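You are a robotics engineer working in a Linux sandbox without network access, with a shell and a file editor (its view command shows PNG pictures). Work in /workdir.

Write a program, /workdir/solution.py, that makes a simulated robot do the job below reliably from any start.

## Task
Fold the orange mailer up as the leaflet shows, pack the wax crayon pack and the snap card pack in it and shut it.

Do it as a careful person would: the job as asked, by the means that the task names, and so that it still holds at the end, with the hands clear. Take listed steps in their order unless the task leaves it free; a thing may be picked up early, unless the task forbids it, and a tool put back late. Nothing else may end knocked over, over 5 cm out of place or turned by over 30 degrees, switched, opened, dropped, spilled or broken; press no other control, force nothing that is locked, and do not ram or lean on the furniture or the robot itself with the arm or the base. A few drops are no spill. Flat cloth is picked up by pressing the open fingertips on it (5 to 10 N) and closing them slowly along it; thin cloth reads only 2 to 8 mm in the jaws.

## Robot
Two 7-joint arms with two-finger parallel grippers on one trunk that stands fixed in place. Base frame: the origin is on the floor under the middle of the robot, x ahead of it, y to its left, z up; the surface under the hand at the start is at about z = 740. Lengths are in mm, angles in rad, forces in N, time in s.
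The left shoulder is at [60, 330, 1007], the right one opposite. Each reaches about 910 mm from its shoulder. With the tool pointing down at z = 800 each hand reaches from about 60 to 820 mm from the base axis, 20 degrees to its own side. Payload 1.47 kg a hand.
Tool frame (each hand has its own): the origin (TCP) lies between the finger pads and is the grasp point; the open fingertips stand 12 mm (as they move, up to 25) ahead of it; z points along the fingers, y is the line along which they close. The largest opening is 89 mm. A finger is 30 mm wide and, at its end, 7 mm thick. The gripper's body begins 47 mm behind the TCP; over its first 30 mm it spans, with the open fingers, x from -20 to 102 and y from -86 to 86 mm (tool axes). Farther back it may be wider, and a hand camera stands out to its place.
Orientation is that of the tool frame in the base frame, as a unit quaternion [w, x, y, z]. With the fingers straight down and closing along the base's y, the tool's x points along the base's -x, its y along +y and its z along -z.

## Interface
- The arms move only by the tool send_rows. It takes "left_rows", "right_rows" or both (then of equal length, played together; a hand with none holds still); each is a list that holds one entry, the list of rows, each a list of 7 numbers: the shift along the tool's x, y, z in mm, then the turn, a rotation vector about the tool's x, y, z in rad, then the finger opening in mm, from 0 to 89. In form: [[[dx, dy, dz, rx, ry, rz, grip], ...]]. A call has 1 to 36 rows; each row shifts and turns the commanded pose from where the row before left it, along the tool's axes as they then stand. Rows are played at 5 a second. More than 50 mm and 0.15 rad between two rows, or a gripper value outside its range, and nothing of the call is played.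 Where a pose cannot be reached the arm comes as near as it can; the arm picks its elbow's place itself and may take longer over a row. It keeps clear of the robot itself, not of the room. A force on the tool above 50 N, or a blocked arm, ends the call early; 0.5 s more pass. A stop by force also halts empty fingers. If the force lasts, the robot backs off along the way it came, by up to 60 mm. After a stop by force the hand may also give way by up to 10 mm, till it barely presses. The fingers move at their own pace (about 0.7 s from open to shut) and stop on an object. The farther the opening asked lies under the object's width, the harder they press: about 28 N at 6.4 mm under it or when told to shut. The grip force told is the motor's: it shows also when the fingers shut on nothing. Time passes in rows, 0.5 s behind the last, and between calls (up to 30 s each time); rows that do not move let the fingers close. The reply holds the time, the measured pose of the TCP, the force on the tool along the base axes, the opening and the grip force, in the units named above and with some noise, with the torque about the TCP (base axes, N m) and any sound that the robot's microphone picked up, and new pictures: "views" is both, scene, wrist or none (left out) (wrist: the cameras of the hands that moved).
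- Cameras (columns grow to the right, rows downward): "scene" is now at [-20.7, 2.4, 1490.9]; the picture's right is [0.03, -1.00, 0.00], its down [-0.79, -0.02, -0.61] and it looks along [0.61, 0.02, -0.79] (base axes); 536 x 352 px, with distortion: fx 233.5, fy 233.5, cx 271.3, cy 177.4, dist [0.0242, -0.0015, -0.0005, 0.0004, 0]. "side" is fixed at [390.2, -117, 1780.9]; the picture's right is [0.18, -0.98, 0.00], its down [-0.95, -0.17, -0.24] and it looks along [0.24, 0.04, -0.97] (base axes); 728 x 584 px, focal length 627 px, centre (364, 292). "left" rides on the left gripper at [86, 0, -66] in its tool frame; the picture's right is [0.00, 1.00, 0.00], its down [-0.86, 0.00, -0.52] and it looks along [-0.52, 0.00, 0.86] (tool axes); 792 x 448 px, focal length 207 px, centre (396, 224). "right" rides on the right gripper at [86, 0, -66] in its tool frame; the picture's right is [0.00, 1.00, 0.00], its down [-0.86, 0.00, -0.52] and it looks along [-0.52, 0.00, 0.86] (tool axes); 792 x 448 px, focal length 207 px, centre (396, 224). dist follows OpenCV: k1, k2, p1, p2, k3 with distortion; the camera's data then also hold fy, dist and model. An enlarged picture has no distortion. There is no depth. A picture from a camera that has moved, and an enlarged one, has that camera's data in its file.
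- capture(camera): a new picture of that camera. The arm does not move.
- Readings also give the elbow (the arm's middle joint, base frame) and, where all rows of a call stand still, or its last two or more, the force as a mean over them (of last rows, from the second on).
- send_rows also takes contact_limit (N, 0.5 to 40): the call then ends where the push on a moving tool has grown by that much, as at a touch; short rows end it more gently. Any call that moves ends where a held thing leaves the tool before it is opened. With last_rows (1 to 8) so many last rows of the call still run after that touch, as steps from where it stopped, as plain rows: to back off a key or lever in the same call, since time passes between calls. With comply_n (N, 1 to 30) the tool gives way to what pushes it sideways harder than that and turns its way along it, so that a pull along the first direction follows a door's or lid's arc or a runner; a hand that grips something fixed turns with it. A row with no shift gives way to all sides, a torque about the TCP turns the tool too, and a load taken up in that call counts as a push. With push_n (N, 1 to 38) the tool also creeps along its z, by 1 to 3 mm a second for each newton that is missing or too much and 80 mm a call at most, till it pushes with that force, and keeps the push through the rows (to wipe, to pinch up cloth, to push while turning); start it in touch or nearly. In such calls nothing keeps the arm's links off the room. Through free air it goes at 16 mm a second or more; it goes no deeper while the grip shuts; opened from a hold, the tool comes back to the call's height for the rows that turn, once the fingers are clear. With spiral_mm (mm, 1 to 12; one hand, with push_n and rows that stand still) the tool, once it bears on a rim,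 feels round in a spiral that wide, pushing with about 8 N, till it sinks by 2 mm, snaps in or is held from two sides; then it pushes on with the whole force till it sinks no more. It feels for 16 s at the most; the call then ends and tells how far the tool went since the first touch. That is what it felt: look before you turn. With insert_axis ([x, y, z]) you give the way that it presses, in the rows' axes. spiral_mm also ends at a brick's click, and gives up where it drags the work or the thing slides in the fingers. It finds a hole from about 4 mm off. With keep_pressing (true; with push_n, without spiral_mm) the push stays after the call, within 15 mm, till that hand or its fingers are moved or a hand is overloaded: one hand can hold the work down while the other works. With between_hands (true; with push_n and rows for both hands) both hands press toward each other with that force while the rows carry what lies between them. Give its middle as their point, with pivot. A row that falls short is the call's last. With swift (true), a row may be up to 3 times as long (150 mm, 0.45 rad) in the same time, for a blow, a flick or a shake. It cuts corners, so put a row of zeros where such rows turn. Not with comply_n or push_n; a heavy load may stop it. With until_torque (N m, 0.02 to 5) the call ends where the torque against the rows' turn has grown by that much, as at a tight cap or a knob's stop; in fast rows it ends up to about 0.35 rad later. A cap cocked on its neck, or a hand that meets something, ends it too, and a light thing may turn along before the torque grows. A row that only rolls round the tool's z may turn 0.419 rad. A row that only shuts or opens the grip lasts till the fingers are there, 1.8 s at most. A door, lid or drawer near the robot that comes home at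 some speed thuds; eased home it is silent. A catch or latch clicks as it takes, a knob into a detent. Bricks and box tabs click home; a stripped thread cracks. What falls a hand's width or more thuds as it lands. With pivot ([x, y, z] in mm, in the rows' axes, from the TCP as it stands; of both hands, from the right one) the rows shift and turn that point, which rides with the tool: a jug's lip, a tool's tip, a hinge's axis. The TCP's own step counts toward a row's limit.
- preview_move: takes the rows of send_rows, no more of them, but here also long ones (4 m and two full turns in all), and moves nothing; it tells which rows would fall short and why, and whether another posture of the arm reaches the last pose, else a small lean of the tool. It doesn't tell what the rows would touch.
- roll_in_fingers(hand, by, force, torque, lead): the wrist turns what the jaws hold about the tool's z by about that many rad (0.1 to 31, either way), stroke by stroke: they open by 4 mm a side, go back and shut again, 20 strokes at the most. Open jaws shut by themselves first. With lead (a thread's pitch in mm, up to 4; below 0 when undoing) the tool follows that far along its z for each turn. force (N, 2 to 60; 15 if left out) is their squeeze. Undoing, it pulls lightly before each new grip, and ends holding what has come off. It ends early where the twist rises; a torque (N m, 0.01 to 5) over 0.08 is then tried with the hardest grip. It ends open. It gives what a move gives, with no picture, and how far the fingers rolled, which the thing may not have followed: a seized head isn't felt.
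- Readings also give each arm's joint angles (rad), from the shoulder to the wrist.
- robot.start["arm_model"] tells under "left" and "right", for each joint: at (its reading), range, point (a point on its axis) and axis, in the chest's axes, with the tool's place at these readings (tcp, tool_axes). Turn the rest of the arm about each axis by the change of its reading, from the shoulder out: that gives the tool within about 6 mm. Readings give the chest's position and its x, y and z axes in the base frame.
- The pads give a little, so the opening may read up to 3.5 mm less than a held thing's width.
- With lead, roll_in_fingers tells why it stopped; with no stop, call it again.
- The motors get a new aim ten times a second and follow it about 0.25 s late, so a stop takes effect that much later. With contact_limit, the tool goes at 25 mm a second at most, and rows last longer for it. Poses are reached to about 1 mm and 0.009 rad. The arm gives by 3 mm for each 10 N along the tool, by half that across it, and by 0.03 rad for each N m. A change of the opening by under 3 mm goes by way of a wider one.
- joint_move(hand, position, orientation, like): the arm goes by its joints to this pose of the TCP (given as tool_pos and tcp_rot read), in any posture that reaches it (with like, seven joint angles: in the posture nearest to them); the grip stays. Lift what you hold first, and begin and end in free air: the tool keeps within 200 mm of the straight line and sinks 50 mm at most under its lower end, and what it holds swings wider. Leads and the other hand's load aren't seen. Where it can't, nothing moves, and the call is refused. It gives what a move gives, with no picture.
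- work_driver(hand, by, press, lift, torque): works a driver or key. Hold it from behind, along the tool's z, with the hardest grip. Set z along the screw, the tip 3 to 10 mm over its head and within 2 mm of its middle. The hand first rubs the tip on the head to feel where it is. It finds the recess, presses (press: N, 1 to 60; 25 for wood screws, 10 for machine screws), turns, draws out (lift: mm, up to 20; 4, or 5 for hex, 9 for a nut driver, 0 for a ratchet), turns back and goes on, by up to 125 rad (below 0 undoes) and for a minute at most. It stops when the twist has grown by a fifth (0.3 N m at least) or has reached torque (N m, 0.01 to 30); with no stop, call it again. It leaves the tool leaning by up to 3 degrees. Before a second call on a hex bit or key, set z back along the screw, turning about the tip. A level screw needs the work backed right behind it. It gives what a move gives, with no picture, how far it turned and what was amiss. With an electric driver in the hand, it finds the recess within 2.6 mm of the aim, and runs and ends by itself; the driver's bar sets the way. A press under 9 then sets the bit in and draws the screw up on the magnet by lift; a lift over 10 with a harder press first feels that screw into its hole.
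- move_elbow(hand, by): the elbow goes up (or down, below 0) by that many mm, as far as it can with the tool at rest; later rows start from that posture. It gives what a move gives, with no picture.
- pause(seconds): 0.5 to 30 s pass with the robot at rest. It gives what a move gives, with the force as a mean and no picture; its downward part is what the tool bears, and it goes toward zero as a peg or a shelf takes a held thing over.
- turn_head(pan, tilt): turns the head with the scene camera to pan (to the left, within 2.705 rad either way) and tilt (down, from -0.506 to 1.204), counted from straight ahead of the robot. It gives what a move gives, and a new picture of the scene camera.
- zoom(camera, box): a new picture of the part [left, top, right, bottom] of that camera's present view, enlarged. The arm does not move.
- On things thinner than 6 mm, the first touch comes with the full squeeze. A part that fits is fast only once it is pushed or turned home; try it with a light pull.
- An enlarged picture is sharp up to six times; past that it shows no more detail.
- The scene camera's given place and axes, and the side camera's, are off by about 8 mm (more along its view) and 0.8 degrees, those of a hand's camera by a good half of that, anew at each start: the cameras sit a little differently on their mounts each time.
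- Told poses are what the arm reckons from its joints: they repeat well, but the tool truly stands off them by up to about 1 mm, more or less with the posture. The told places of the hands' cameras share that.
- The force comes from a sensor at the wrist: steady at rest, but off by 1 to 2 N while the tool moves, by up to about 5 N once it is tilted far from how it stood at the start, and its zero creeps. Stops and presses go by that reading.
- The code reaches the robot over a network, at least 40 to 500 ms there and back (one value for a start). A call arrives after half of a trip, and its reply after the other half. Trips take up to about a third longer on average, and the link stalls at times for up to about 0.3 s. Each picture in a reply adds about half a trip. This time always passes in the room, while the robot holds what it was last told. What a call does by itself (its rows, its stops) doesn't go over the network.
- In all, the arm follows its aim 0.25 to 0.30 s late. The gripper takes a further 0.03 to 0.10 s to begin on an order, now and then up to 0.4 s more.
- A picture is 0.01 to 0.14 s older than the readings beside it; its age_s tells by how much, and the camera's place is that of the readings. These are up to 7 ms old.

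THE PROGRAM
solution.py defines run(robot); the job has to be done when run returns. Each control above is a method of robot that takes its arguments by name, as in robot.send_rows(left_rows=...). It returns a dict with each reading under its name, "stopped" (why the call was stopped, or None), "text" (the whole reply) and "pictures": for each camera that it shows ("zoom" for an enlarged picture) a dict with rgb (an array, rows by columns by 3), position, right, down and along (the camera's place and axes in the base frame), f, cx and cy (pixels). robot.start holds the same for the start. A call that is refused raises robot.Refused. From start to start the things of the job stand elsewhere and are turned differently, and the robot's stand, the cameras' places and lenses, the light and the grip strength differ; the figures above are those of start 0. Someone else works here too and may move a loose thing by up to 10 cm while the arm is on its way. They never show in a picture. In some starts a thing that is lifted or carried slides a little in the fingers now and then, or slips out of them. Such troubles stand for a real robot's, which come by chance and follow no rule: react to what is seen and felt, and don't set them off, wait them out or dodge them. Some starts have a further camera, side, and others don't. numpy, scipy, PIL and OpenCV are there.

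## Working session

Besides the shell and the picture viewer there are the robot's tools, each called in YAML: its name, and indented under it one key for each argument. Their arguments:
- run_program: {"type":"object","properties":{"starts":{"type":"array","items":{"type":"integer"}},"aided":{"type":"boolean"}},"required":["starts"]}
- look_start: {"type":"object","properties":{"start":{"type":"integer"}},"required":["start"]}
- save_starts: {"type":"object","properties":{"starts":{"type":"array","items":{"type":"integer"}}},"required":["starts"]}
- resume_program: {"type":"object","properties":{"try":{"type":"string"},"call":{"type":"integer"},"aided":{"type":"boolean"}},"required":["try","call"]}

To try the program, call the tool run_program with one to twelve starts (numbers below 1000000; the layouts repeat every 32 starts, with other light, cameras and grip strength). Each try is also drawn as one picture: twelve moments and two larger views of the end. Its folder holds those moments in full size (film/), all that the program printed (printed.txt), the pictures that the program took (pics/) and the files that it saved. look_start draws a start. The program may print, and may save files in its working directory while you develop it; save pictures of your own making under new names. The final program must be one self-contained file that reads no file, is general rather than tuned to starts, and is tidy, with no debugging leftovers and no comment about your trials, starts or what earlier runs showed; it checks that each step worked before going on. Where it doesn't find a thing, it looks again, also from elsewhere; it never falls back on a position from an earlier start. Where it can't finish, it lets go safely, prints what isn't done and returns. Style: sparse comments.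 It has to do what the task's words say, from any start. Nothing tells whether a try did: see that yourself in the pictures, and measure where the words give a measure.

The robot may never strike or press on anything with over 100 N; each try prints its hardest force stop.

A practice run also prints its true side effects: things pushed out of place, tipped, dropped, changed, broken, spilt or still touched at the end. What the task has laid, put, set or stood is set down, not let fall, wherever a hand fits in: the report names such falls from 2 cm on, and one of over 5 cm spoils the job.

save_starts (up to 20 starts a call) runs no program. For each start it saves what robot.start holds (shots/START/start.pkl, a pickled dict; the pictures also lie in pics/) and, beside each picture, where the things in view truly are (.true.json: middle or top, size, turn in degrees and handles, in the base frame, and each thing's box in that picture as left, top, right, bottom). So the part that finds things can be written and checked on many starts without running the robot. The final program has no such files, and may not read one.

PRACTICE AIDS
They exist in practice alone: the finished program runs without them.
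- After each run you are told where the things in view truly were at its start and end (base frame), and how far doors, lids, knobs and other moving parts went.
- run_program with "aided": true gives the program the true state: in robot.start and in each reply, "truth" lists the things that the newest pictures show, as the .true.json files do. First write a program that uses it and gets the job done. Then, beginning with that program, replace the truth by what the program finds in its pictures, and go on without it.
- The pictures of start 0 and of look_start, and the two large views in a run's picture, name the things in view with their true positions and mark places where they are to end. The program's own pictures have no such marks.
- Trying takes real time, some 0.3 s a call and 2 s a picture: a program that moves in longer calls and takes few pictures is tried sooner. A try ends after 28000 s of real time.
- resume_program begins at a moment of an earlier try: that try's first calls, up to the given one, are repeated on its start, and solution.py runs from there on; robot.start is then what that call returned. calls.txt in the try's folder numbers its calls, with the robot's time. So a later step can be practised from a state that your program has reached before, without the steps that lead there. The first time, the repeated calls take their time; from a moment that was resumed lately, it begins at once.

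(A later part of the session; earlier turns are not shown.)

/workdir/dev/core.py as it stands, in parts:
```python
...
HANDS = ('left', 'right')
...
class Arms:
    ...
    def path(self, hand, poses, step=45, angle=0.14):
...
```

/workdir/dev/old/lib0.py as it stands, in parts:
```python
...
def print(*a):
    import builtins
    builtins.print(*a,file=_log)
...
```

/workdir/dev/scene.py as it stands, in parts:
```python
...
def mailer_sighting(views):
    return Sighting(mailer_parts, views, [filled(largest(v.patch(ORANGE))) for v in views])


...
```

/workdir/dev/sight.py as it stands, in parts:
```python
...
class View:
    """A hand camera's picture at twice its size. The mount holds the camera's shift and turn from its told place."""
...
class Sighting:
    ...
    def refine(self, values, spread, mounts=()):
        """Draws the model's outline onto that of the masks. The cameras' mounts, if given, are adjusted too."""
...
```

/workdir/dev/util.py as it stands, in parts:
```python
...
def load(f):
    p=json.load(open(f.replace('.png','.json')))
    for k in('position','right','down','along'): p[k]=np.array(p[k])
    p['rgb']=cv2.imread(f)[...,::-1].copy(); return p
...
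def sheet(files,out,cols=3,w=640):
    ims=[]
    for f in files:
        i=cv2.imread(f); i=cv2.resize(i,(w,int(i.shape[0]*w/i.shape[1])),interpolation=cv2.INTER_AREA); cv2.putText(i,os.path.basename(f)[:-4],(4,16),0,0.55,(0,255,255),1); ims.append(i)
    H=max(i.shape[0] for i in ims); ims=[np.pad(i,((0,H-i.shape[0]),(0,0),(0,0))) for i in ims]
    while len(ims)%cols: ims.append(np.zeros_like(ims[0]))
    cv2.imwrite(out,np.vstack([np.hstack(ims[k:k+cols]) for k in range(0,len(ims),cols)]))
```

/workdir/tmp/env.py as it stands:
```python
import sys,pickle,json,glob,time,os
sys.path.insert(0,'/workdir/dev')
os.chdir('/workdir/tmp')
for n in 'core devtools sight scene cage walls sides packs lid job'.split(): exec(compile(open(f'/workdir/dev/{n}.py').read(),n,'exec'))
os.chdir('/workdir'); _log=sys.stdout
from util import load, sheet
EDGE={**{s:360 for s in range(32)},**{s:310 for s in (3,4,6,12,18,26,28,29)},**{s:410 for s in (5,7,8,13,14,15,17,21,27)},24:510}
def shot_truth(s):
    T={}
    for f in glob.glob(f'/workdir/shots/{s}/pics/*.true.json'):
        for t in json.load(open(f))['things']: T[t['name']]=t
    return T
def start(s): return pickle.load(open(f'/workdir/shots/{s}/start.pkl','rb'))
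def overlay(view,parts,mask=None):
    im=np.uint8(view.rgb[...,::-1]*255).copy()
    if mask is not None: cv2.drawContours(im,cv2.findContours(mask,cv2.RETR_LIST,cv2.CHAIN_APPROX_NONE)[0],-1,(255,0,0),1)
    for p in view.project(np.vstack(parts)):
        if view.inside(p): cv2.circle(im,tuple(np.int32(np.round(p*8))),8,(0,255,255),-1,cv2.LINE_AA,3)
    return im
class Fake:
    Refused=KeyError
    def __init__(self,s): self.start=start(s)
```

run_program:
  starts: [0,4,14,20,24]
  aided: true

```text
start 0: the program ran to its end; ended at 155 s after 87 calls; force stops 3, the hardest at 50 N; side effects: none; picture: runs/039_start0/film.png
truly, at the start (base frame, mm): orange mailer middle [547.0, 40.0, 741.0], turned -108.0 degrees; wax crayon pack middle [614.0, 295.0, 749.0], turned 163.0 degrees; orange mailer inside top [551.0, 39.0, 743.0], turned -108.0 degrees; snap card pack middle [696.0, -403.0, 749.0], turned 177.0 degrees; orange mailer right inner wall middle [486.0, -144.0, 741.0], turned to 0.0 degrees (shut 90.0, open 0.0); orange mailer right wall top middle [497.0, -112.0, 741.0], turned to 0.0 degrees (shut 90.0, open 0.0); orange mailer right outer wall middle [508.0, -79.0, 741.0], turned to -0.0 degrees (shut 90.0, open 0.0); orange mailer right front ear middle [429.0, -42.0, 741.0], turned to -0.0 degrees (shut 90.0, open 0.0); orange mailer right back ear middle [593.0, -96.0, 741.0], turned to 0.0 degrees (shut 90.0, open 0.0); orange mailer left front ear middle [501.0, 176.0, 741.0], turned to -0.0 degrees (shut 90.0, open 0.0); orange mailer front wall middle [464.0, 68.0, 741.0], turned to 0.0 degrees (shut 90.0, open 0.0); orange mailer left outer wall middle [586.0, 159.0, 741.0], turned to -0.0 degrees (shut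 90.0, open 0.0); orange mailer left wall top middle [597.0, 192.0, 741.0], turned to 0.0 degrees (shut 90.0, open 0.0); orange mailer right lid wing middle [680.0, -115.0, 741.0], turned to 0.0 degrees (shut 90.0, open 0.0); orange mailer left inner wall middle [608.0, 224.0, 741.0], turned to 0.0 degrees (shut 90.0, open 0.0); orange mailer back wall middle [631.0, 12.0, 741.0], turned to -0.0 degrees (shut 90.0, open 0.0)
truly, at the end (base frame, mm): orange mailer middle [439.0, 43.0, 741.0], turned -179.0 degrees; wax crayon pack middle [589.0, 410.0, 749.0], turned 180.0 degrees; orange mailer inside top [439.0, 39.0, 743.0], turned -179.0 degrees; snap card pack middle [696.0, -403.0, 749.0], turned 177.0 degrees; orange mailer tuck flap middle [444.0, -214.0, 742.0], turned to -0.0 degrees (shut 90.0, open 0.0); orange mailer lid middle [443.0, -132.0, 742.0], turned to 0.0 degrees (shut 90.0, open 0.0); orange mailer front wall middle [437.0, 130.0, 742.0], turned to 0.2 degrees (shut 90.0, open 0.0); orange mailer left front ear middle [552.0, 132.0, 742.0], turned to 0.3 degrees (shut 90.0, open 0.0); orange mailer left lid wing middle [548.0, -130.0, 742.0], turned to 0.1 degrees (shut 90.0, open 0.0); orange mailer right lid wing middle [337.0, -134.0, 742.0], turned to 0.0 degrees (shut 90.0, open 0.0); orange mailer right front ear middle [322.0, 127.0, 742.0], turned to 0.0 degrees (shut 90.0, open 0.0); orange mailer back wall middle [441.0, -46.0, 741.0], turned to 0.0 degrees (shut 90.0, open 0.0); orange mailer left outer wall middle [564.0, 45.0, 742.0], turned to 0.0 degrees (shut 90.0, open 0.0); orange mailer left back ear middle [556.0, -42.0, 742.0], turned to 0.0 degrees (shut 90.0, open 0.0); orange mailer left wall top middle [599.0, 46.0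, 742.0], turned to 0.0 degrees (shut 90.0, open 0.0); orange mailer right back ear middle [326.0, -46.0, 742.0], turned to 0.0 degrees (shut 90.0, open 0.0)
truly, parts that move: orange mailer right inner wall turns from 90 (shut) to 0 (open) degrees: 0 at the start, 0 to 0 on the way, 0 at the end; orange mailer right wall top turns from 90 (shut) to 0 (open) degrees: 0 at the start, 0 to 0.1 on the way, 0.1 at the end; orange mailer right outer wall turns from 90 (shut) to 0 (open) degrees: -0 at the start, -0.9 to -0 on the way, -0.9 at the end; orange mailer right front ear turns from 90 (shut) to 0 (open) degrees: -0 at the start, -0 to -0 on the way, 0 at the end; orange mailer right back ear turns from 90 (shut) to 0 (open) degrees: 0 at the start, 0 to 0 on the way, 0 at the end; orange mailer left front ear turns from 90 (shut) to 0 (open) degrees: -0 at the start, -0 to 0.3 on the way, 0.3 at the end; orange mailer front wall turns from 90 (shut) to 0 (open) degrees: 0 at the start, 0 to 0.2 on the way, 0.2 at the end; orange mailer left outer wall turns from 90 (shut) to 0 (open) degrees: -0 at the start, -0 to 0.2 on the way, 0 at the end
fold up the front wall: stopped in row 5 (left hand): the force on the tool passed its limit at 50 N (the readings are from after the stop); the commanded pose is now the measured one
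fold up the front wall: stopped in row 5 (left hand): the force on the tool passed its limit at 50 N (the readings are from after the stop); the commanded pose is now the measured one
fold up the front wall: stopped in row 5 (left hand): the force on the tool passed its limit at 50 N (the readings are from after the stop); the commanded pose is now the measured one
Stopped: failed to fold up the front wall. Not done: fold up the walls, fold in the ears, roll in the side walls, pack both packs, shut the lid.

start 4: the program ran to its end; ended at 128 s after 87 calls; force stops 3, the hardest at 51 N; side effects: none; picture: runs/039_start4/film.png
truly, at the start (base frame, mm): orange mailer middle [426.0, -2.0, 741.0], turned -115.0 degrees; wax crayon pack middle [523.0, 321.0, 749.0], turned -63.0 degrees; orange mailer inside top [430.0, -4.0, 743.0], turned -115.0 degrees; snap card pack middle [560.0, -361.0, 749.0], turned 35.0 degrees; orange mailer left inner wall middle [508.0, 174.0, 741.0], turned to 0.0 degrees (shut 90.0, open 0.0); orange mailer left wall top middle [493.0, 143.0, 741.0], turned to 0.0 degrees (shut 90.0, open 0.0); orange mailer left outer wall middle [479.0, 111.0, 741.0], turned to -0.0 degrees (shut 90.0, open 0.0); orange mailer left back ear middle [553.0, 65.0, 741.0], turned to 0.0 degrees (shut 90.0, open 0.0); orange mailer left front ear middle [396.0, 138.0, 741.0], turned to -0.0 degrees (shut 90.0, open 0.0); orange mailer right back ear middle [456.0, -143.0, 741.0], turned to 0.0 degrees (shut 90.0, open 0.0); orange mailer right wall top middle [359.0, -147.0, 741.0], turned to 0.0 degrees (shut 90.0, open 0.0); orange mailer right outer wall middle [373.0, -116.0, 741.0], turned to -0.0 degrees (shut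 90.0, open 0.0); orange mailer right inner wall middle [344.0, -179.0, 741.0], turned to 0.0 degrees (shut 90.0, open 0.0); orange mailer right lid wing middle [540.0, -172.0, 741.0], turned to 0.0 degrees (shut 90.0, open 0.0); orange mailer left lid wing middle [629.0, 19.0, 741.0], turned to 0.0 degrees (shut 90.0, open 0.0); orange mailer back wall middle [506.0, -40.0, 741.0], turned to -0.0 degrees (shut 90.0, open 0.0)
truly, at the end (base frame, mm): orange mailer middle [397.0, 41.0, 741.0], turned -179.0 degrees; wax crayon pack middle [592.0, 411.0, 749.0], turned 0.0 degrees; orange mailer inside top [397.0, 37.0, 743.0], turned -179.0 degrees; snap card pack middle [560.0, -361.0, 749.0], turned 35.0 degrees; orange mailer tuck flap middle [399.0, -216.0, 741.0], turned to 0.0 degrees (shut 90.0, open 0.0); orange mailer lid middle [398.0, -133.0, 741.0], turned to -0.0 degrees (shut 90.0, open 0.0); orange mailer front wall middle [396.0, 129.0, 742.0], turned to 0.1 degrees (shut 90.0, open 0.0); orange mailer left lid wing middle [504.0, -133.0, 742.0], turned to 0.0 degrees (shut 90.0, open 0.0); orange mailer left front ear middle [511.0, 129.0, 742.0], turned to 0.1 degrees (shut 90.0, open 0.0); orange mailer right lid wing middle [293.0, -135.0, 742.0], turned to 0.0 degrees (shut 90.0, open 0.0); orange mailer right front ear middle [281.0, 127.0, 742.0], turned to 0.0 degrees (shut 90.0, open 0.0); orange mailer back wall middle [398.0, -47.0, 741.0], turned to 0.0 degrees (shut 90.0, open 0.0); orange mailer left back ear middle [513.0, -44.0, 742.0], turned to 0.0 degrees (shut 90.0, open 0.0); orange mailer left outer wall middle [522.0, 42.0, 742.0], turned to 0.0 degrees (shut 90.0, open 0.0); orange mailer left wall top middle [557.0, 43.0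, 742.0], turned to 0.1 degrees (shut 90.0, open 0.0); orange mailer right back ear middle [283.0, -47.0, 742.0], turned to 0.0 degrees (shut 90.0, open 0.0)
truly, parts that move: orange mailer left inner wall turns from 90 (shut) to 0 (open) degrees: 0 at the start, 0 to 0 on the way, 0 at the end; orange mailer left wall top turns from 90 (shut) to 0 (open) degrees: 0 at the start, 0 to 0.1 on the way, 0.1 at the end; orange mailer left outer wall turns from 90 (shut) to 0 (open) degrees: -0 at the start, -0 to 0.1 on the way, 0 at the end; orange mailer left back ear turns from 90 (shut) to 0 (open) degrees: 0 at the start, 0 to 0 on the way, 0 at the end; orange mailer left front ear turns from 90 (shut) to 0 (open) degrees: -0 at the start, -0 to 0.1 on the way, 0.1 at the end; orange mailer right back ear turns from 90 (shut) to 0 (open) degrees: 0 at the start, 0 to 0 on the way, 0 at the end; orange mailer right wall top turns from 90 (shut) to 0 (open) degrees: 0 at the start, 0 to 0 on the way, 0 at the end; orange mailer right outer wall turns from 90 (shut) to 0 (open) degrees: -0 at the start, -0.4 to -0 on the way, -0.4 at the end
fold up the front wall: stopped in row 5 (left hand): the force on the tool passed its limit at 51 N (the readings are from after the stop); the commanded pose is now the measured one
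fold up the front wall: stopped in row 5 (left hand): the force on the tool passed its limit at 50 N (the readings are from after the stop); the commanded pose is now the measured one
fold up the front wall: stopped in row 5 (left hand): the force on the tool passed its limit at 50 N (the readings are from after the stop); the commanded pose is now the measured one
Stopped: failed to fold up the front wall. Not done: fold up the walls, fold in the ears, roll in the side walls, pack both packs, shut the lid.

start 14: the program ran to its end; ended at 191 s after 113 calls; force stops 3, the hardest at 64 N; side effects: none; picture: runs/039_start14/film.png
truly, at the start (base frame, mm): orange mailer middle [572.0, 85.0, 741.0], turned -89.0 degrees; wax crayon pack middle [723.0, 440.0, 749.0], turned -125.0 degrees; orange mailer inside top [576.0, 85.0, 743.0], turned -89.0 degrees; snap card pack middle [698.0, -98.0, 749.0], turned 90.0 degrees; orange mailer right front ear middle [487.0, -31.0, 741.0], turned to -0.0 degrees (shut 90.0, open 0.0); orange mailer right inner wall middle [575.0, -109.0, 741.0], turned to 0.0 degrees (shut 90.0, open 0.0); orange mailer right wall top middle [574.0, -74.0, 741.0], turned to 0.0 degrees (shut 90.0, open 0.0); orange mailer right outer wall middle [574.0, -40.0, 741.0], turned to -0.0 degrees (shut 90.0, open 0.0); orange mailer front wall middle [484.0, 84.0, 741.0], turned to 0.0 degrees (shut 90.0, open 0.0); orange mailer right back ear middle [660.0, -28.0, 741.0], turned to 0.0 degrees (shut 90.0, open 0.0); orange mailer back wall middle [660.0, 87.0, 741.0], turned to -0.0 degrees (shut 90.0, open 0.0); orange mailer right lid wing middle [748.0, -17.0, 741.0], turned to 0.0 degrees (shut 90.0,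 open 0.0); orange mailer left front ear middle [483.0, 199.0, 741.0], turned to -0.0 degrees (shut 90.0, open 0.0); orange mailer left outer wall middle [570.0, 210.0, 741.0], turned to -0.0 degrees (shut 90.0, open 0.0); orange mailer lid middle [746.0, 88.0, 741.0], turned to -0.0 degrees (shut 90.0, open 0.0); orange mailer left back ear middle [657.0, 202.0, 741.0], turned to 0.0 degrees (shut 90.0, open 0.0)
truly, at the end (base frame, mm): orange mailer middle [487.0, -34.0, 742.0], turned 0.0 degrees; wax crayon pack middle [723.0, 440.0, 749.0], turned -125.0 degrees; orange mailer inside top [487.0, -30.0, 743.0], turned 0.0 degrees; snap card pack middle [591.0, -410.0, 749.0], turned 0.0 degrees; orange mailer tuck flap middle [488.0, 223.0, 741.0], turned to -0.0 degrees (shut 90.0, open 0.0); orange mailer front wall middle [487.0, -92.0, 773.0], turned to 87.2 degrees (shut 90.0, open 0.0); orange mailer lid middle [488.0, 141.0, 741.0], turned to 0.0 degrees (shut 90.0, open 0.0); orange mailer right front ear middle [601.0, -98.0, 771.0], turned to -13.0 degrees (shut 90.0, open 0.0); orange mailer right lid wing middle [593.0, 141.0, 742.0], turned to 0.0 degrees (shut 90.0, open 0.0); orange mailer left front ear middle [372.0, -97.0, 771.0], turned to -13.0 degrees (shut 90.0, open 0.0); orange mailer left lid wing middle [382.0, 141.0, 742.0], turned to 0.0 degrees (shut 90.0, open 0.0); orange mailer back wall middle [487.0, 54.0, 742.0], turned to -0.0 degrees (shut 90.0, open 0.0); orange mailer right back ear middle [602.0, 52.0, 742.0], turned to 0.4 degrees (shut 90.0, open 0.0); orange mailer right outer wall middle [612.0, -34.0, 742.0], turned to 0.1 degrees (shut 90.0, open 0.0); orange mailer left back ear middle [372.0, 53.0, 742.0], turned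 to 0.1 degrees (shut 90.0, open 0.0); orange mailer right wall top middle [647.0, -34.0, 742.0], turned to -0.0 degrees (shut 90.0, open 0.0)
truly, parts that move: orange mailer right front ear turns from 90 (shut) to 0 (open) degrees: -0 at the start, -27.9 to 0.1 on the way, -13 at the end; orange mailer right inner wall turns from 90 (shut) to 0 (open) degrees: 0 at the start, 0 to 0 on the way, 0 at the end; orange mailer right wall top turns from 90 (shut) to 0 (open) degrees: 0 at the start, 0 to 0.1 on the way, -0 at the end; orange mailer right outer wall turns from 90 (shut) to 0 (open) degrees: -0 at the start, -0 to 0.4 on the way, 0.1 at the end; orange mailer front wall turns from 90 (shut) to 0 (open) degrees: 0 at the start, 0 to 146.7 on the way, 87.2 at the end; orange mailer right back ear turns from 90 (shut) to 0 (open) degrees: 0 at the start, 0 to 0.4 on the way, 0.4 at the end; orange mailer back wall turns from 90 (shut) to 0 (open) degrees: -0 at the start, -0 to 0.4 on the way, -0 at the end; orange mailer right lid wing turns from 90 (shut) to 0 (open) degrees: 0 at the start, 0 to 0 on the way, 0 at the end
fold up the back wall: stopped in row 6 (left hand): the force on the tool passed its limit at 50 N (the readings are from after the stop); the commanded pose is now the measured one
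fold up the back wall: stopped in row 6 (left hand): the force on the tool passed its limit at 64 N (the readings are from after the stop); the commanded pose is now the measured one
fold up the back wall: stopped in row 6 (left hand): the force on the tool passed its limit at 50 N (the readings are from after the stop); the commanded pose is now the measured one
Stopped: failed to fold up the back wall. Not done: fold up the walls, fold in the ears, roll in the side walls, pack both packs, shut the lid.

start 20: the program ran to its end; ended at 482 s after 256 calls; force stops 2, the hardest at 50 N; side effects: none; picture: runs/039_start20/film.png
truly, at the start (base frame, mm): orange mailer middle [576.0, 120.0, 741.0], turned 32.0 degrees; wax crayon pack middle [664.0, 316.0, 749.0], turned 6.0 degrees; orange mailer inside top [574.0, 123.0, 743.0], turned 32.0 degrees; snap card pack middle [576.0, -232.0, 749.0], turned 30.0 degrees; orange mailer tuck flap middle [440.0, 339.0, 741.0], turned to -0.0 degrees (shut 90.0, open 0.0)
truly, at the end (base frame, mm): orange mailer middle [370.0, -1.0, 741.0], turned -91.0 degrees; wax crayon pack middle [648.0, 410.0, 749.0], turned 1.0 degrees; orange mailer inside top [374.0, -1.0, 743.0], turned -91.0 degrees; snap card pack middle [592.0, -412.0, 749.0], turned -1.0 degrees; orange mailer right lid wing middle [490.0, -108.0, 828.0], turned to 0.0 degrees (shut 90.0, open 0.0); orange mailer left lid wing middle [493.0, 102.0, 828.0], turned to 1.2 degrees (shut 90.0, open 0.0); orange mailer left inner wall middle [373.0, 193.0, 742.0], turned to -0.0 degrees (shut 90.0, open 0.0); orange mailer right inner wall middle [367.0, -195.0, 742.0], turned to -0.1 degrees (shut 90.0, open 0.0);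 orange mailer left wall top middle [373.0, 159.0, 742.0], turned to 0.0 degrees (shut 90.0, open 0.0); orange mailer right wall top middle [368.0, -161.0, 742.0], turned to -0.0 degrees (shut 90.0, open 0.0); orange mailer right back ear middle [409.0, -91.0, 777.0], turned to 90.0 degrees (shut 90.0, open 0.0); orange mailer left back ear middle [411.0, 89.0, 777.0], turned to 88.7 degrees (shut 90.0, open 0.0); orange mailer right outer wall middle [368.0, -126.0, 742.0], turned to 0.1 degrees (shut 90.0, open 0.0); orange mailer left outer wall middle [372.0, 124.0, 742.0], turned to 0.0 degrees (shut 90.0, open 0.0); orange mailer left front ear middle [340.0, 89.0, 772.0], turned to 91.5 degrees (shut 90.0, open 0.0); orange mailer right front ear middle [337.0, -90.0, 772.0], turned to 90.2 degrees (shut 90.0, open 0.0)
truly, parts that move: orange mailer tuck flap turns from 90 (shut) to 0 (open) degrees: -0 at the start, -108.3 to -0 on the way, -58.7 at the end; orange mailer back wall turns from 90 (shut) to 0 (open) degrees: -0 at the start, -0 to 155.1 on the way, 75.6 at the end; orange mailer right back ear turns from 90 (shut) to 0 (open) degrees: 0 at the start, -58.9 to 155.2 on the way, 90 at the end; orange mailer right outer wall turns from 90 (shut) to 0 (open) degrees: -0 at the start, -0 to 0.3 on the way, 0.1 at the end; orange mailer lid turns from 90 (shut) to 0 (open) degrees: -0 at the start, -86.9 to 0.5 on the way, -48.4 at the end; orange mailer left back ear turns from 90 (shut) to 0 (open) degrees: 0 at the start, -58.9 to 154.3 on the way, 88.7 at the end; orange mailer front wall turns from 90 (shut) to 0 (open) degrees: 0 at the start, 0 to 149.5 on the way, 89.7 at the end; orange mailer left outer wall turns from 90 (shut) to 0 (open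) degrees: -0 at the start, -0.9 to 0.1 on the way, 0 at the end
fold up the back wall: stopped in row 29 (right hand): the force on the tool passed its limit at 50 N (the readings are from after the stop); the commanded pose is now the measured one
slide the mailer into place: the mailer has been moved
slide the mailer into place: the mailer has been moved
roll in the side walls: stopped in row 7 (left hand): the force on the tool passed its limit at 50 N (the readings are from after the stop); the commanded pose is now the measured one
Stopped: failed to roll in the side walls. Not done: roll in the side walls, pack both packs, shut the lid.

start 24: the program ran to its end; ended at 173 s after 113 calls; force stops 3, the hardest at 50 N; side effects: none; picture: runs/039_start24/film.png
truly, at the start (base frame, mm): orange mailer middle [677.0, 116.0, 741.0], turned 92.0 degrees; wax crayon pack middle [714.0, 483.0, 749.0], turned 83.0 degrees; orange mailer inside top [673.0, 116.0, 743.0], turned 92.0 degrees; snap card pack middle [845.0, -157.0, 749.0], turned 58.0 degrees; orange mailer right lid wing middle [499.0, 216.0, 741.0], turned to 0.0 degrees (shut 90.0, open 0.0); orange mailer right back ear middle [587.0, 229.0, 741.0], turned to -0.0 degrees (shut 90.0, open 0.0); orange mailer right inner wall middle [671.0, 310.0, 741.0], turned to 0.0 degrees (shut 90.0, open 0.0); orange mailer right wall top middle [672.0, 276.0, 741.0], turned to 0.0 degrees (shut 90.0, open 0.0); orange mailer right outer wall middle [673.0, 241.0, 741.0], turned to -0.0 degrees (shut 90.0, open 0.0); orange mailer lid middle [502.0, 111.0, 741.0], turned to -0.0 degrees (shut 90.0, open 0.0); orange mailer tuck flap middle [420.0, 109.0, 741.0], turned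 to -0.0 degrees (shut 90.0, open 0.0); orange mailer back wall middle [589.0, 114.0, 741.0], turned to -0.0 degrees (shut 90.0, open 0.0); orange mailer right front ear middle [760.0, 233.0, 741.0], turned to -0.0 degrees (shut 90.0, open 0.0)
truly, at the end (base frame, mm): orange mailer middle [592.0, 43.0, 741.0], turned 179.0 degrees; wax crayon pack middle [714.0, 483.0, 749.0], turned 83.0 degrees; orange mailer inside top [592.0, 39.0, 743.0], turned 179.0 degrees; snap card pack middle [642.0, -409.0, 749.0], turned 0.0 degrees; orange mailer tuck flap middle [589.0, -214.0, 742.0], turned to 0.0 degrees (shut 90.0, open 0.0); orange mailer lid middle [590.0, -132.0, 742.0], turned to -0.0 degrees (shut 90.0, open 0.0); orange mailer front wall middle [594.0, 131.0, 742.0], turned to 0.0 degrees (shut 90.0, open 0.0); orange mailer left lid wing middle [695.0, -133.0, 742.0], turned to 0.0 degrees (shut 90.0, open 0.0); orange mailer left front ear middle [708.0, 128.0, 742.0], turned to 0.0 degrees (shut 90.0, open 0.0); orange mailer right lid wing middle [485.0, -131.0, 742.0], turned to 0.0 degrees (shut 90.0, open 0.0); orange mailer right front ear middle [479.0, 131.0, 742.0], turned to 0.0 degrees (shut 90.0, open 0.0); orange mailer back wall middle [591.0, -45.0, 741.0], turned to 0.0 degrees (shut 90.0, open 0.0); orange mailer left back ear middle [706.0, -45.0, 742.0], turned to 0.0 degrees (shut 90.0, open 0.0); orange mailer left outer wall middle [717.0, 41.0, 742.0], turned to 0.0 degrees (shut 90.0, open 0.0); orange mailer left wall top middle [752.0, 41.0, 742.0], turned to 0.0 degrees (shut 90.0, open 0.0); orange mailer right back ear middle [476.0, -42.0, 742.0], turned to 0.0 degrees (shut 90.0, open 0.0)
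truly, parts that move: orange mailer right lid wing turns from 90 (shut) to 0 (open) degrees: 0 at the start, 0 to 0 on the way, 0 at the end; orange mailer right back ear turns from 90 (shut) to 0 (open) degrees: -0 at the start, -0 to -0 on the way, 0 at the end; orange mailer right inner wall turns from 90 (shut) to 0 (open) degrees: 0 at the start, 0 to 0 on the way, 0 at the end; orange mailer right wall top turns from 90 (shut) to 0 (open) degrees: 0 at the start, 0 to 0 on the way, 0 at the end; orange mailer right outer wall turns from 90 (shut) to 0 (open) degrees: -0 at the start, -1.4 to -0 on the way, -1.2 at the end; orange mailer lid turns from 90 (shut) to 0 (open) degrees: -0 at the start, -0 to -0 on the way, -0 at the end; orange mailer tuck flap turns from 90 (shut) to 0 (open) degrees: -0 at the start, -0 to -0 on the way, 0 at the end; orange mailer back wall turns from 90 (shut) to 0 (open) degrees: -0 at the start, -0 to 0.1 on the way, 0 at the end
fold up the front wall: stopped in row 5 (left hand): the force on the tool passed its limit at 50 N (the readings are from after the stop); the commanded pose is now the measured one
fold up the front wall: stopped in row 5 (left hand): the force on the tool passed its limit at 50 N (the readings are from after the stop); the commanded pose is now the measured one
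fold up the front wall: stopped in row 5 (left hand): the force on the tool passed its limit at 50 N (the readings are from after the stop); the commanded pose is now the measured one
Stopped: failed to fold up the front wall. Not done: fold up the walls, fold in the ears, roll in the side walls, pack both packs, shut the lid.
```

```bash
cd /workdir; head -32 runs/039_start0/log.txt | cut -c1-200; echo; grep -v "^STOP\|pack" runs/039_start20/log.txt | cut -c1-200
```

```text
 blank [547.1 40.2 251.7] 0.001 [1.2 -0.6 2.1 -0.3 0.2 -0.3] [-1.2 -1.8 4.1 -0.2 -0.3 0.2]
 blank [547.6 40.7 251.3] 0.000 [-0.1 -0.2 1.9 -0.4 0.2 0.1] [0.7 -1.3 4.1 -0. -0.6 0.6]
 pack snap [694.9 -404.2 -3.1 0. ] 0.002 err [-1.1 -1.2 -0.1] z749 t0
 pack wax [616.8 296. -17.2 0. ] 0.000 err [2.8 1. -0.2] z749 t0
park wax crayon pack [616.8 296. -17.2 0. ] [590. 410. 740.] 0
 pack wax [613.1 296.5 -17.7 0. ] 0.000 err [-0.9 1.5 -0.7] z749 t0
 pack wax [615.5 295.9 -17.6 0. ] 0.000 err [1.5 0.9 -0.6] z749 t0
grasp c16 L[-263 -18 4] F[0 0 0] o52.1 | 547,40,741 y-108 t0 | 
 look [547.7 40.5 251.3] 0.000 err [0.7 0.5 -0.7] 
MARK move the wax crayon pack aside call 25 t=42 547,40,741 y-108 t0 | 
 pack wax [591.2 410.7 -1.8 0. ] 0.000 err [2.2 0.7 -1.8] z749 t0
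stroke 35 [(-149.5, -74.5), (149.5, 74.5)] 0 0
 glance [0.8 0.4 0.3] 0.002
down c32 L[-157 -82 0] F[0 -1 5] e2 R[157 83 0] F[1 -1 3] e2 | 547,40,741 y-108 t0 | 
moved [434. 40.] -180 c34 L[-150 -74 0] F[-2 0 2] R[150 75 -1] F[0 0 0] | 436,39,741 y-179 t0 | 
 look [434.7 40. -179.3] 0.000 err [0.7 1. -0.3] 
MARK slide the mailer into place call 39 t=72 434,39,742 y-179 t0 | 
 glance [-0.3 -0.7 -0.7] 0.000
hold c46 R[39 21 7] F[2 1 20] e11 | 435,40,741 y-179 t0 | 
STOP 47 stopped in row 5 (left hand): the force on the tool passed its limit at 50 N (the readings are from after the stop); the commanded pose is now the measured one
SNAG fold up the front wall stopped in row 5 (left hand): the force on the tool passed its limit at 50 N (the readings are from after the stop); the commanded pose is now the measured one
 search 0.083
 look [436.5 40.7 -179.1] 0.000 err [0.5 0.7 -0.1] RBE=5(0)
MARK fold up the front wall call 55 t=98 436,40,741 y-179 t0 | 
 glance [0.2 -0.8 -0.7] 0.000
hold c62 R[39 21 7] F[3 2 22] e12 | 437,41,741 y-179 t0 | 
STOP 63 stopped in row 5 (left hand): the force on the tool passed its limit at 50 N (the readings are from after the stop); the commanded pose is now the measured one
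SNAG fold up the front wall stopped in row 5 (left hand): the force on the tool passed its limit at 50 N (the readings are from after the stop); the commanded pose is now the measured one
 search 0.084
 look [438.4 42.7 -179.1] 0.000 err [0.4 0.7 -0.1] RFE=5(0) RBE=6(0)
MARK fold up the front wall call 71 t=126 438,42,741 y-179 t0 | 
 glance [-0.2 -0.7 -0.7] 0.000

 blank [574.6 120.9 32.1] 0.000 [3.6 -2.4 2.6 -0.1 0.3 -0.2] [-3.9 0.4 2.1 -0.3 0.2 0.6]
 blank [576.1 120.4 31. ] 0.000 [5.1 -1.8 3.2 -0.4 -0.2 0.7] [-1.9 1.8 -1.2 0.1 -0.5 1.2]
grasp c16 R[-183 -300 4] F[-1 0 1] o56.0 | 576,120,741 y32 t0 | 
 look [576.4 120.8 31. ] 0.000 err [0.4 0.8 -1. ] 
grasp c33 L[178 122 4] F[0 0 1] o52.4 | 576,120,741 y32 t0 | 
 look [576.2 120.7 31. ] 0.000 err [0.2 0.7 -1. ] 
stroke 29 [(149.5, 74.5), (-149.5, -74.5)] 0 0
 glance [-0.3 1. 0.4] 0.003
down c49 L[158 82 0] F[-1 1 3] R[-157 -83 1] F[-3 0 6] e2 | 576,120,741 y32 t0 | 
moved [430. -40.] 0 c51 L[149 74 0] F[2 1 4] R[-149 -75 -1] F[0 0 0] | 431,-41,741 y1 t0 | 
 look [426.5 -41.4 0. ] 0.000 err [-2.5 -0.4 -1. ] 
MARK slide the mailer into place call 56 t=98 429,-41,742 y1 t0 | 
 glance [5.7 1.8 0.4] 0.001
hold c63 L[-39 21 6] F[-2 1 20] e11 | 430,-42,741 y1 t0 | 
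lifted c64 R[-32 -133 12] F[0 0 0] | 430,-42,741 y1 t0 | FW=25
aim 154 reached 147 c67 R[-32 -25 25] F[-3 -7 11] e5 | 430,-41,741 y1 t0 | FW=146 LFE=-24 RFE=-24
aim 158 reached 149 c69 R[-32 -24 23] F[-5 -8 13] e6 | 431,-41,741 y1 t0 | LFE=-28 RFE=-28
aim 160 reached 150 c71 R[-32 -23 23] F[-3 -8 12] e6 | 431,-40,741 y1 t0 | FW=149 LFE=-35 RFE=-35
aim 160 reached 151 c73 R[-32 -23 23] F[-3 -7 12] e5 | 431,-40,741 y1 t0 | LFE=-38 RFE=-38
aim 160 reached 151 c75 R[-31 -22 22] F[-3 -6 11] e5 | 431,-40,741 y1 t0 | 
 look [426.3 -39.2 -0. ] 0.000 err [-2.7 -0.2 -1. ] 
MARK fold up the front wall call 81 t=145 429,-39,742 y1 t0 | FW=89 LFE=-19 RFE=-19
 glance [2.1 1.9 0.2] 0.003
hold c88 R[-18 -24 3] F[-3 -2 22] e13 | 431,-38,741 y1 t0 | 
SNAG fold up the back wall stopped in row 29 (right hand): the force on the tool passed its limit at 50 N (the readings are from after the stop); the commanded pose is now the measured one
 search 0.148
 look [441. -66.9 -7.7] 0.000 err [-2. 0.1 -0.7] LBE=8(0)
MARK fold up the back wall call 97 t=180 443,-67,742 y-7 t0 | BW=34 TF=-37
 glance [7.3 3.2 1.4] 0.000
SNAG slide the mailer into place the mailer has been moved
 look [441.3 -66.7 -7.7] 0.000 err [-1.7 0.3 -0.7] LBE=8(0)
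MARK slide the mailer into place call 107 t=195 443,-67,742 y-7 t0 | 
 glance [7.1 3.5 1.5] 0.001
SNAG slide the mailer into place the mailer has been moved
 look [441.4 -66.4 -7.7] 0.001 err [-1.6 0.6 -0.7] LBE=8(0)
MARK slide the mailer into place call 116 t=207 443,-67,742 y-7 t0 | 
 glance [6.1 3.7 1.3] 0.000
pinch c121 R[-30 -60 37] F[-1 0 0] o2.8 | 445,-71,742 y-8 t0 | 
 look [432.1 -43.2 -1.8] 0.000 err [-1.9 0.8 -0.8] LBE=9(0)
MARK slide the mailer into place call 128 t=223 434,-44,742 y-1 t0 | 
 glance [2. 1.3 0.5] 0.022
hold c136 R[-18 -24 3] F[-2 -2 22] e13 | 436,-43,741 y-1 t0 | 
lifted c137 L[-20 166 29] F[1 2 1] | 436,-43,741 y-1 t0 | BW=52 TF=-108
aim 161 reached 148 c141 L[-18 25 26] F[-5 11 18] e8 | 437,-45,741 y-1 t0 | BW=143 LBE=-18 RBE=-18 TF=-70 lid=-73
aim 169 reached 153 c143 L[-18 22 23] F[-5 12 21] e9 | 437,-45,741 y-1 t0 | BW=148 LBE=-33 RBE=-33 lid=-80
aim 173 reached 159 c145 L[-17 20 19] F[-3 8 17] e8 | 437,-46,741 y-1 t0 | BW=155 LBE=-57 RBE=-57 TF=-64 lid=-86
aim 170 reached 159 c147 L[-17 20 19] F[-1 6 14] e7 | 437,-46,741 y-1 t0 | 
aim 168 reached 159 c149 L[-17 20 19] F[-1 5 11] e5 | 437,-46,741 y-1 t0 | 
 look [433. -44.6 -2.1] 0.002 err [-2. 0.4 -1.1] BW=92(86) lid=-55(-43) TF=-42(-59)
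MARK fold up the back wall call 156 t=278 435,-45,741 y-1 t0 | BW=86 LBE=-32 RBE=-32 TF=-59 lid=-43
 glance [2.9 2.7 1.2] 0.022
pinch c162 R[-30 -59 38] F[0 0 0] o2.8 | 437,-48,742 y-3 t0 | 
 look [453. -4.3 -91.2] 0.002 err [0. -0.3 -0.2] TF=-50(-59)
MARK slide the mailer into place call 169 t=301 453,-4,741 y-91 t0 | BW=81
 glance [1.3 2.9 -0.2] 0.000
hold c176 L[-35 1 6] F[-2 -4 20] e12 | 454,-4,741 y-91 t0 | 
e160 c179 R[60 -30 23] F[0 1 0] | 455,-5,741 y-91 t0 | FW=81 RFE=156
e160 c183 R[60 30 22] F[0 -1 0] | 455,-5,741 y-91 t0 | RBE=155 RFE=90
 look [453. -4.4 -91.1] 0.001 err [-0. -0.4 -0.1] 
MARK fold in the ears call 190 t=349 453,-4,742 y-91 t0 | RBE=90
 glance [0.3 1.1 0.1] 0.000
hold c196 R[34 1 7] F[2 -3 20] e12 | 454,-3,741 y-91 t0 | lid=-46
e160 c199 L[59 -29 22] F[0 0 0] | 454,-3,741 y-91 t0 | LFE=159
e160 c203 L[60 30 22] F[1 -2 -1] | 455,-3,741 y-91 t0 | BW=78 LBE=154 LFE=92
 look [453.2 -4.4 -91.2] 0.000 err [-0.8 -0.4 -0.2] 
MARK fold in the ears call 210 t=396 454,-4,741 y-91 t0 | LBE=89
 glance [1.8 5.7 0.1] 0.011
pinch c216 R[-29 -64 38] F[0 0 0] o2.8 | 446,-5,742 y-92 t0 | FW=90
 look [363.2 -0.3 -91.3] 0.000 err [-0.8 -0.3 -0.3] LFE=86(92)
MARK slide the mailer into place call 223 t=418 364,0,741 y-91 t0 | BW=76
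 glance [2.2 3.2 0.6] 0.003
pinch c228 R[-30 -59 38] F[0 0 0] o2.8 | 362,-1,742 y-92 t0 | 
 look [368.6 -1.8 -91.3] 0.000 err [-1.4 0.2 -0.3] LFE=86(92)
MARK slide the mailer into place call 235 t=438 370,-2,741 y-91 t0 | 
 glance [0.7 0.1 0.3] 0.000
hold c242 R[35 0 7] F[2 -4 23] e11 | 370,-1,741 y-91 t0 | 
nudged c246 L[55 215 135] F[-1 -1 0] | 370,-1,741 y-91 t0 | 
SNAG roll in the side walls stopped in row 7 (left hand): the force on the tool passed its limit at 50 N (the readings are from after the stop); the commanded pose is now the measured one
 search 0.101
 look [369.5 -1.4 -91.3] 0.000 err [-0.5 -0.4 -0.3] LFE=81(92)
MARK roll in the side walls call 256 t=481 370,-1,741 y-91 t0 | 
FAILED failed to roll in the side walls
```

```bash
cd /workdir; ls runs/039_start0/pics | tr '\n' ' '; ls runs/039_start0/film; grep -n "STOP" runs/039_start20/log.txt | cut -c1-80; python3 - <<'E'
import sys; sys.path.insert(0,'dev')
from util import *
ims=[]
for f in ('runs/039_start0/pics/'+n for n in sorted(os.listdir('runs/039_start0/pics')) if n.endswith('png')):
    ims.append(f)
sheet([ims[2],ims[3],ims[8],ims[9],ims[10],ims[12]],'tmp/a.png',2,792)
E
```

```text
000_left.json 000_left.png 000_right.json 000_right.png 000_scene.json 000_scene.png 000_side.json 000_side.png 002_left.json 002_left.png 003_right.json 003_right.png 009_left.json 009_left.png 010_right.json 010_right.png 015_left.json 015_left.png 017_left.json 017_left.png 030_left.json 030_left.png 031_right.json 031_right.png 038_left.json 038_left.png 039_right.json 039_right.png 049_left.json 049_left.png 050_right.json 050_right.png 055_right.json 055_right.png 069_left.json 069_left.png 070_right.json 070_right.png 075_right.json 075_right.png 089_left.json 089_left.png 090_right.json 090_right.png 095_right.json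 095_right.png 108_left.json 108_left.png 110_right.json 110_right.png 00_0s.png
01_15s.png
02_27s.png
03_45s.png
04_56s.png
05_72s.png
06_83s.png
07_94s.png
08_111s.png
09_132s.png
10_146s.png
11_155s.png
37:STOP 89 stopped in row 29 (right hand): the force on the tool passed its limi
91:STOP 248 stopped in row 7 (left hand): the force on the tool passed its limit
```

View /workdir/tmp/a.png

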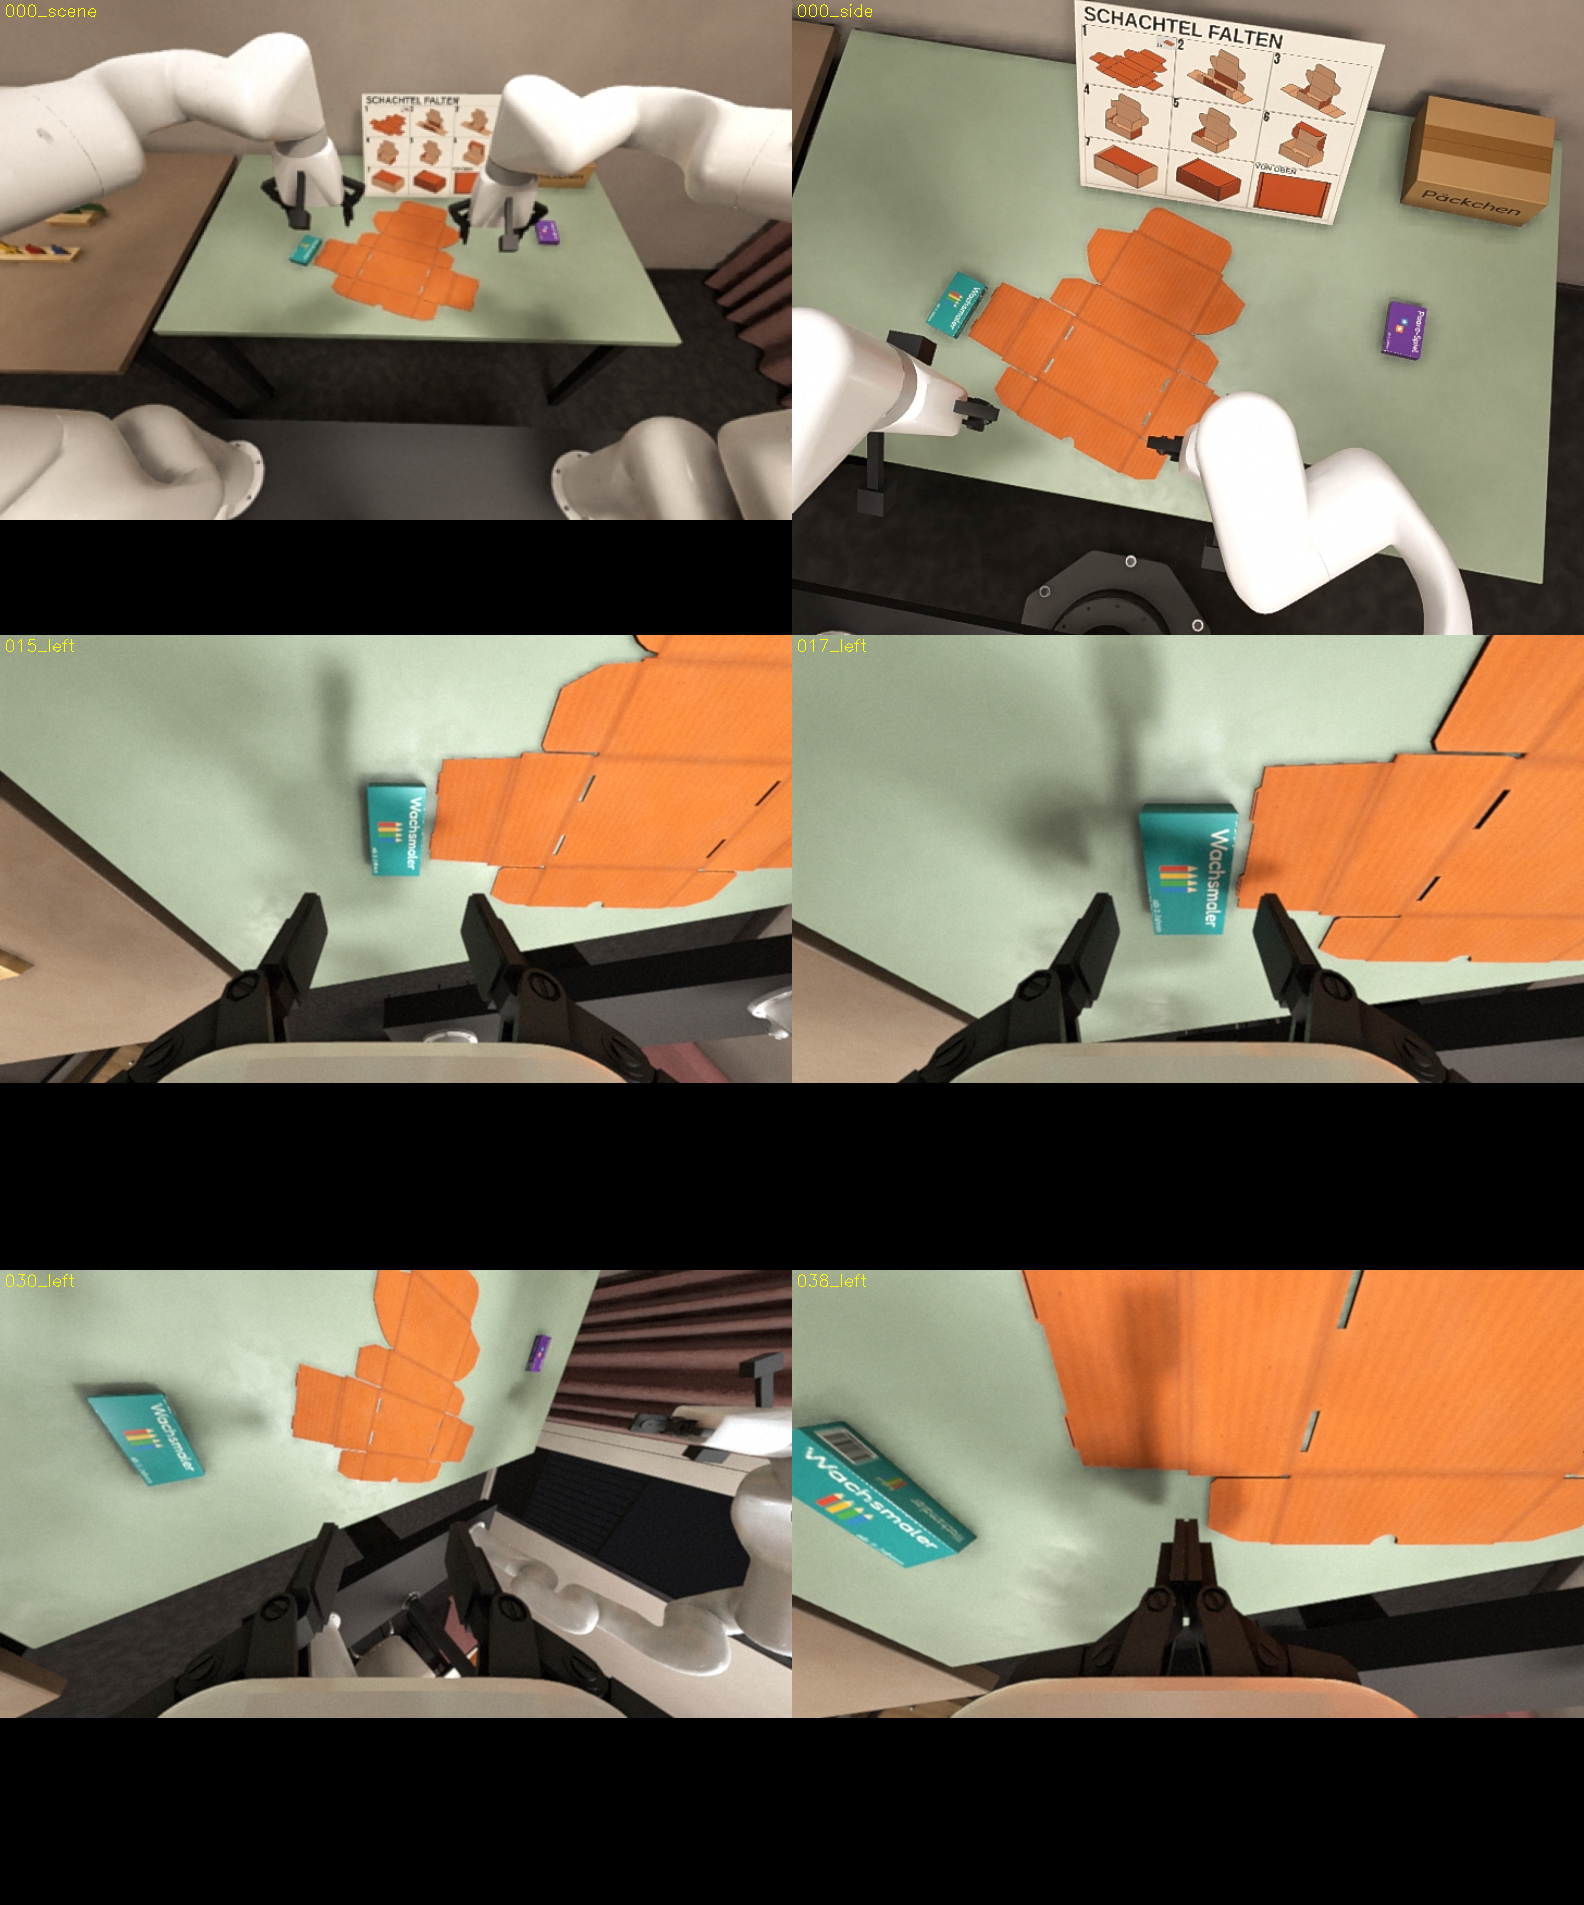

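```bash
cd /workdir; ls runs/039_start20/pics | grep png | head -26 | tr '\n' ' '; cat > tmp/t4.py <<'E'
exec(open('/workdir/tmp/env.py').read())
def pics(run):
    return [(os.path.basename(f)[4:-4],load(f)) for f in sorted(glob.glob(f'runs/{run}/pics/*.png')) if os.path.basename(f)[:3]!='000']
def bundle(P,guess,label):
    mounts={h:np.zeros(6) for h in HANDS}; views=[View(p,mounts[h]) for h,p in P]
    sg=mailer_sighting(views); v=sg.refine(np.r_[guess,np.zeros(16)],np.r_[20,20,8,np.zeros(16)],list(mounts.values()))
    print(label,np.round(v[:3]-guess,2).tolist(),*mounts.values())
    return mounts,views,v
if __name__=='__main__':
  for run,guess,n in (('039_start20',[576,120,31.84],14),('039_start0',[547,40,-108.34],10),('039_start4',[426,-2,-114.9],10),('039_start14',[572,85,-89.0],10)):
    P=pics(run)[:n]; print(run)
    bundle(P[:4],guess,'four'); bundle(P[:4]+P[-2:],guess,'six')
    mounts,views,v=bundle(P,guess,'all')
    print('   ',*[h[0]+str(mailer_sighting([w]).refine(v,np.r_[20,20,8,np.zeros(16)])[:3]-guess) for (h,p),w in zip(P,views)])
E
python3 tmp/t4.py
```

```text
000_left.png 000_right.png 000_scene.png 000_side.png 002_left.png 003_right.png 009_left.png 010_right.png 015_right.png 018_right.png 030_left.png 031_right.png 036_left.png 039_left.png 051_left.png 052_right.png 059_left.png 060_right.png 070_left.png 071_right.png 076_left.png 102_left.png 103_right.png 108_right.png 121_left.png 122_right.png 039_start20
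four [0.08, 0.4, -0.83] [ 5.1 -1.8  3.2 -0.4 -0.2  0.7] [-1.9  1.8 -1.2  0.1 -0.5  1.2]
six [-0.19, 0.18, -0.43] [ 6.2 -1.5  4.  -0.2 -0.3  0.2] [-3.  -0.1 -0.8 -0.1 -0.3  1.1]
all [0.09, 0.22, -0.02] [ 4.4 -0.8  4.2 -0.1  0.1 -0. ] [ 0.9  1.8  2.8  0.3 -0.6  0.6]
    l[ 0.4  0.4 -0. ] r[-1.3 -0.5 -0.2] l[0.6 0.2 0.1] r[-0.4  0.1 -0.3] r[-0.9  2.1 -0.3] r[-5.5  5.2 -0.8] l[0.7 0.5 0.1] r[-0.4  0.7 -0.3] l[0.1 0.3 0. ] l[-0.6 -0.3  0. ] l[0.6 0.3 0.1] r[-0.4  0.5 -0.3] l[-0.5  0.1 -0. ] r[ 2.9  1.4 -0.1]
039_start0
four [0.57, 0.66, -0.39] [-0.1 -0.1  1.9 -0.4  0.2  0.1] [ 0.7 -1.3  4.2 -0.  -0.6  0.6]
six [0.72, 0.76, -0.34] [-0.3  0.2  2.3 -0.3  0.2  0. ] [ 2.3  0.3  4.2  0.2 -0.7  0.4]
all [0.6, 0.49, -0.32] [-0.1  0.2  2.8 -0.2  0.2 -0. ] [ 2.6  0.3  4.3  0.1 -0.7  0.4]
    l[ 0.5 -0.4 -0.2] r[ 0.9  2.1 -0.4] l[ 0.7 -0.2 -0.3] r[ 0.4  1.2 -0.4] l[ 0.4 -0.3 -0.2] l[-0.4 -0.6 -0.5] l[ 0.6 -0.3 -0.3] r[ 0.6  1.3 -0.5] l[ 1.   0.5 -0.4] r[ 0.9  0.8 -0.4]
039_start4
four [1.12, -2.06, 0.13] [-0.2  3.1 -5.2 -0.  -0.2 -0.1] [-4.8  2.8  0.2  0.5  0.1 -0.2]
six [1.17, -1.89, 0.15] [ 1.2  1.1 -5.5 -0.3 -0.3 -0.3] [-5.4  2.5  1.   0.6  0.1 -0.2]
all [1.14, -1.87, 0.1] [ 1.2  1.6 -4.9 -0.2 -0.3 -0.2] [-5.   2.4  0.7  0.6  0.  -0.2]
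    l[ 1.  -1.6  0.1] r[ 1.  -2.6  0.1] l[ 1.1 -1.5  0. ] r[ 1.4 -1.9  0.1] l[ 1.4 -2.1  0. ] l[-2.3 -2.7 -0.7] l[ 1.2 -1.9  0.1] r[ 1.1 -2.2  0.1] l[ 0.7 -1.1  0. ] r[ 1.7 -0.9  0.2]
039_start14
four [-1.82, 0.12, -0.17] [ 0.8  6.2 -7.3  0.3  0.2  0.2] [-2.5  5.5 -0.4  0.3 -0.1  0. ]
six [-1.77, 0.28, -0.14] [ 2.   6.8 -7.1  0.4  0.   0.1] [-2.3  6.2 -0.2  0.4 -0.1 -0. ]
all [-1.74, 0.18, -0.11] [ 2.   6.9 -7.3  0.4  0.   0.1] [-2.7  6.2  0.1  0.5 -0.  -0. ]
    l[-1.8 -0.2 -0. ] r[-1.8  0.5 -0.2] l[-1.7 -0.1 -0.1] r[-1.8  0.7 -0.1] r[-1.9  0.1 -0.1] r[-1.7 -0.   0. ] l[-1.8 -0.1 -0.1] r[-1.9  0.8 -0.2] l[-1.8  0.4 -0.2] r[-1.5  0.5 -0.2]
```

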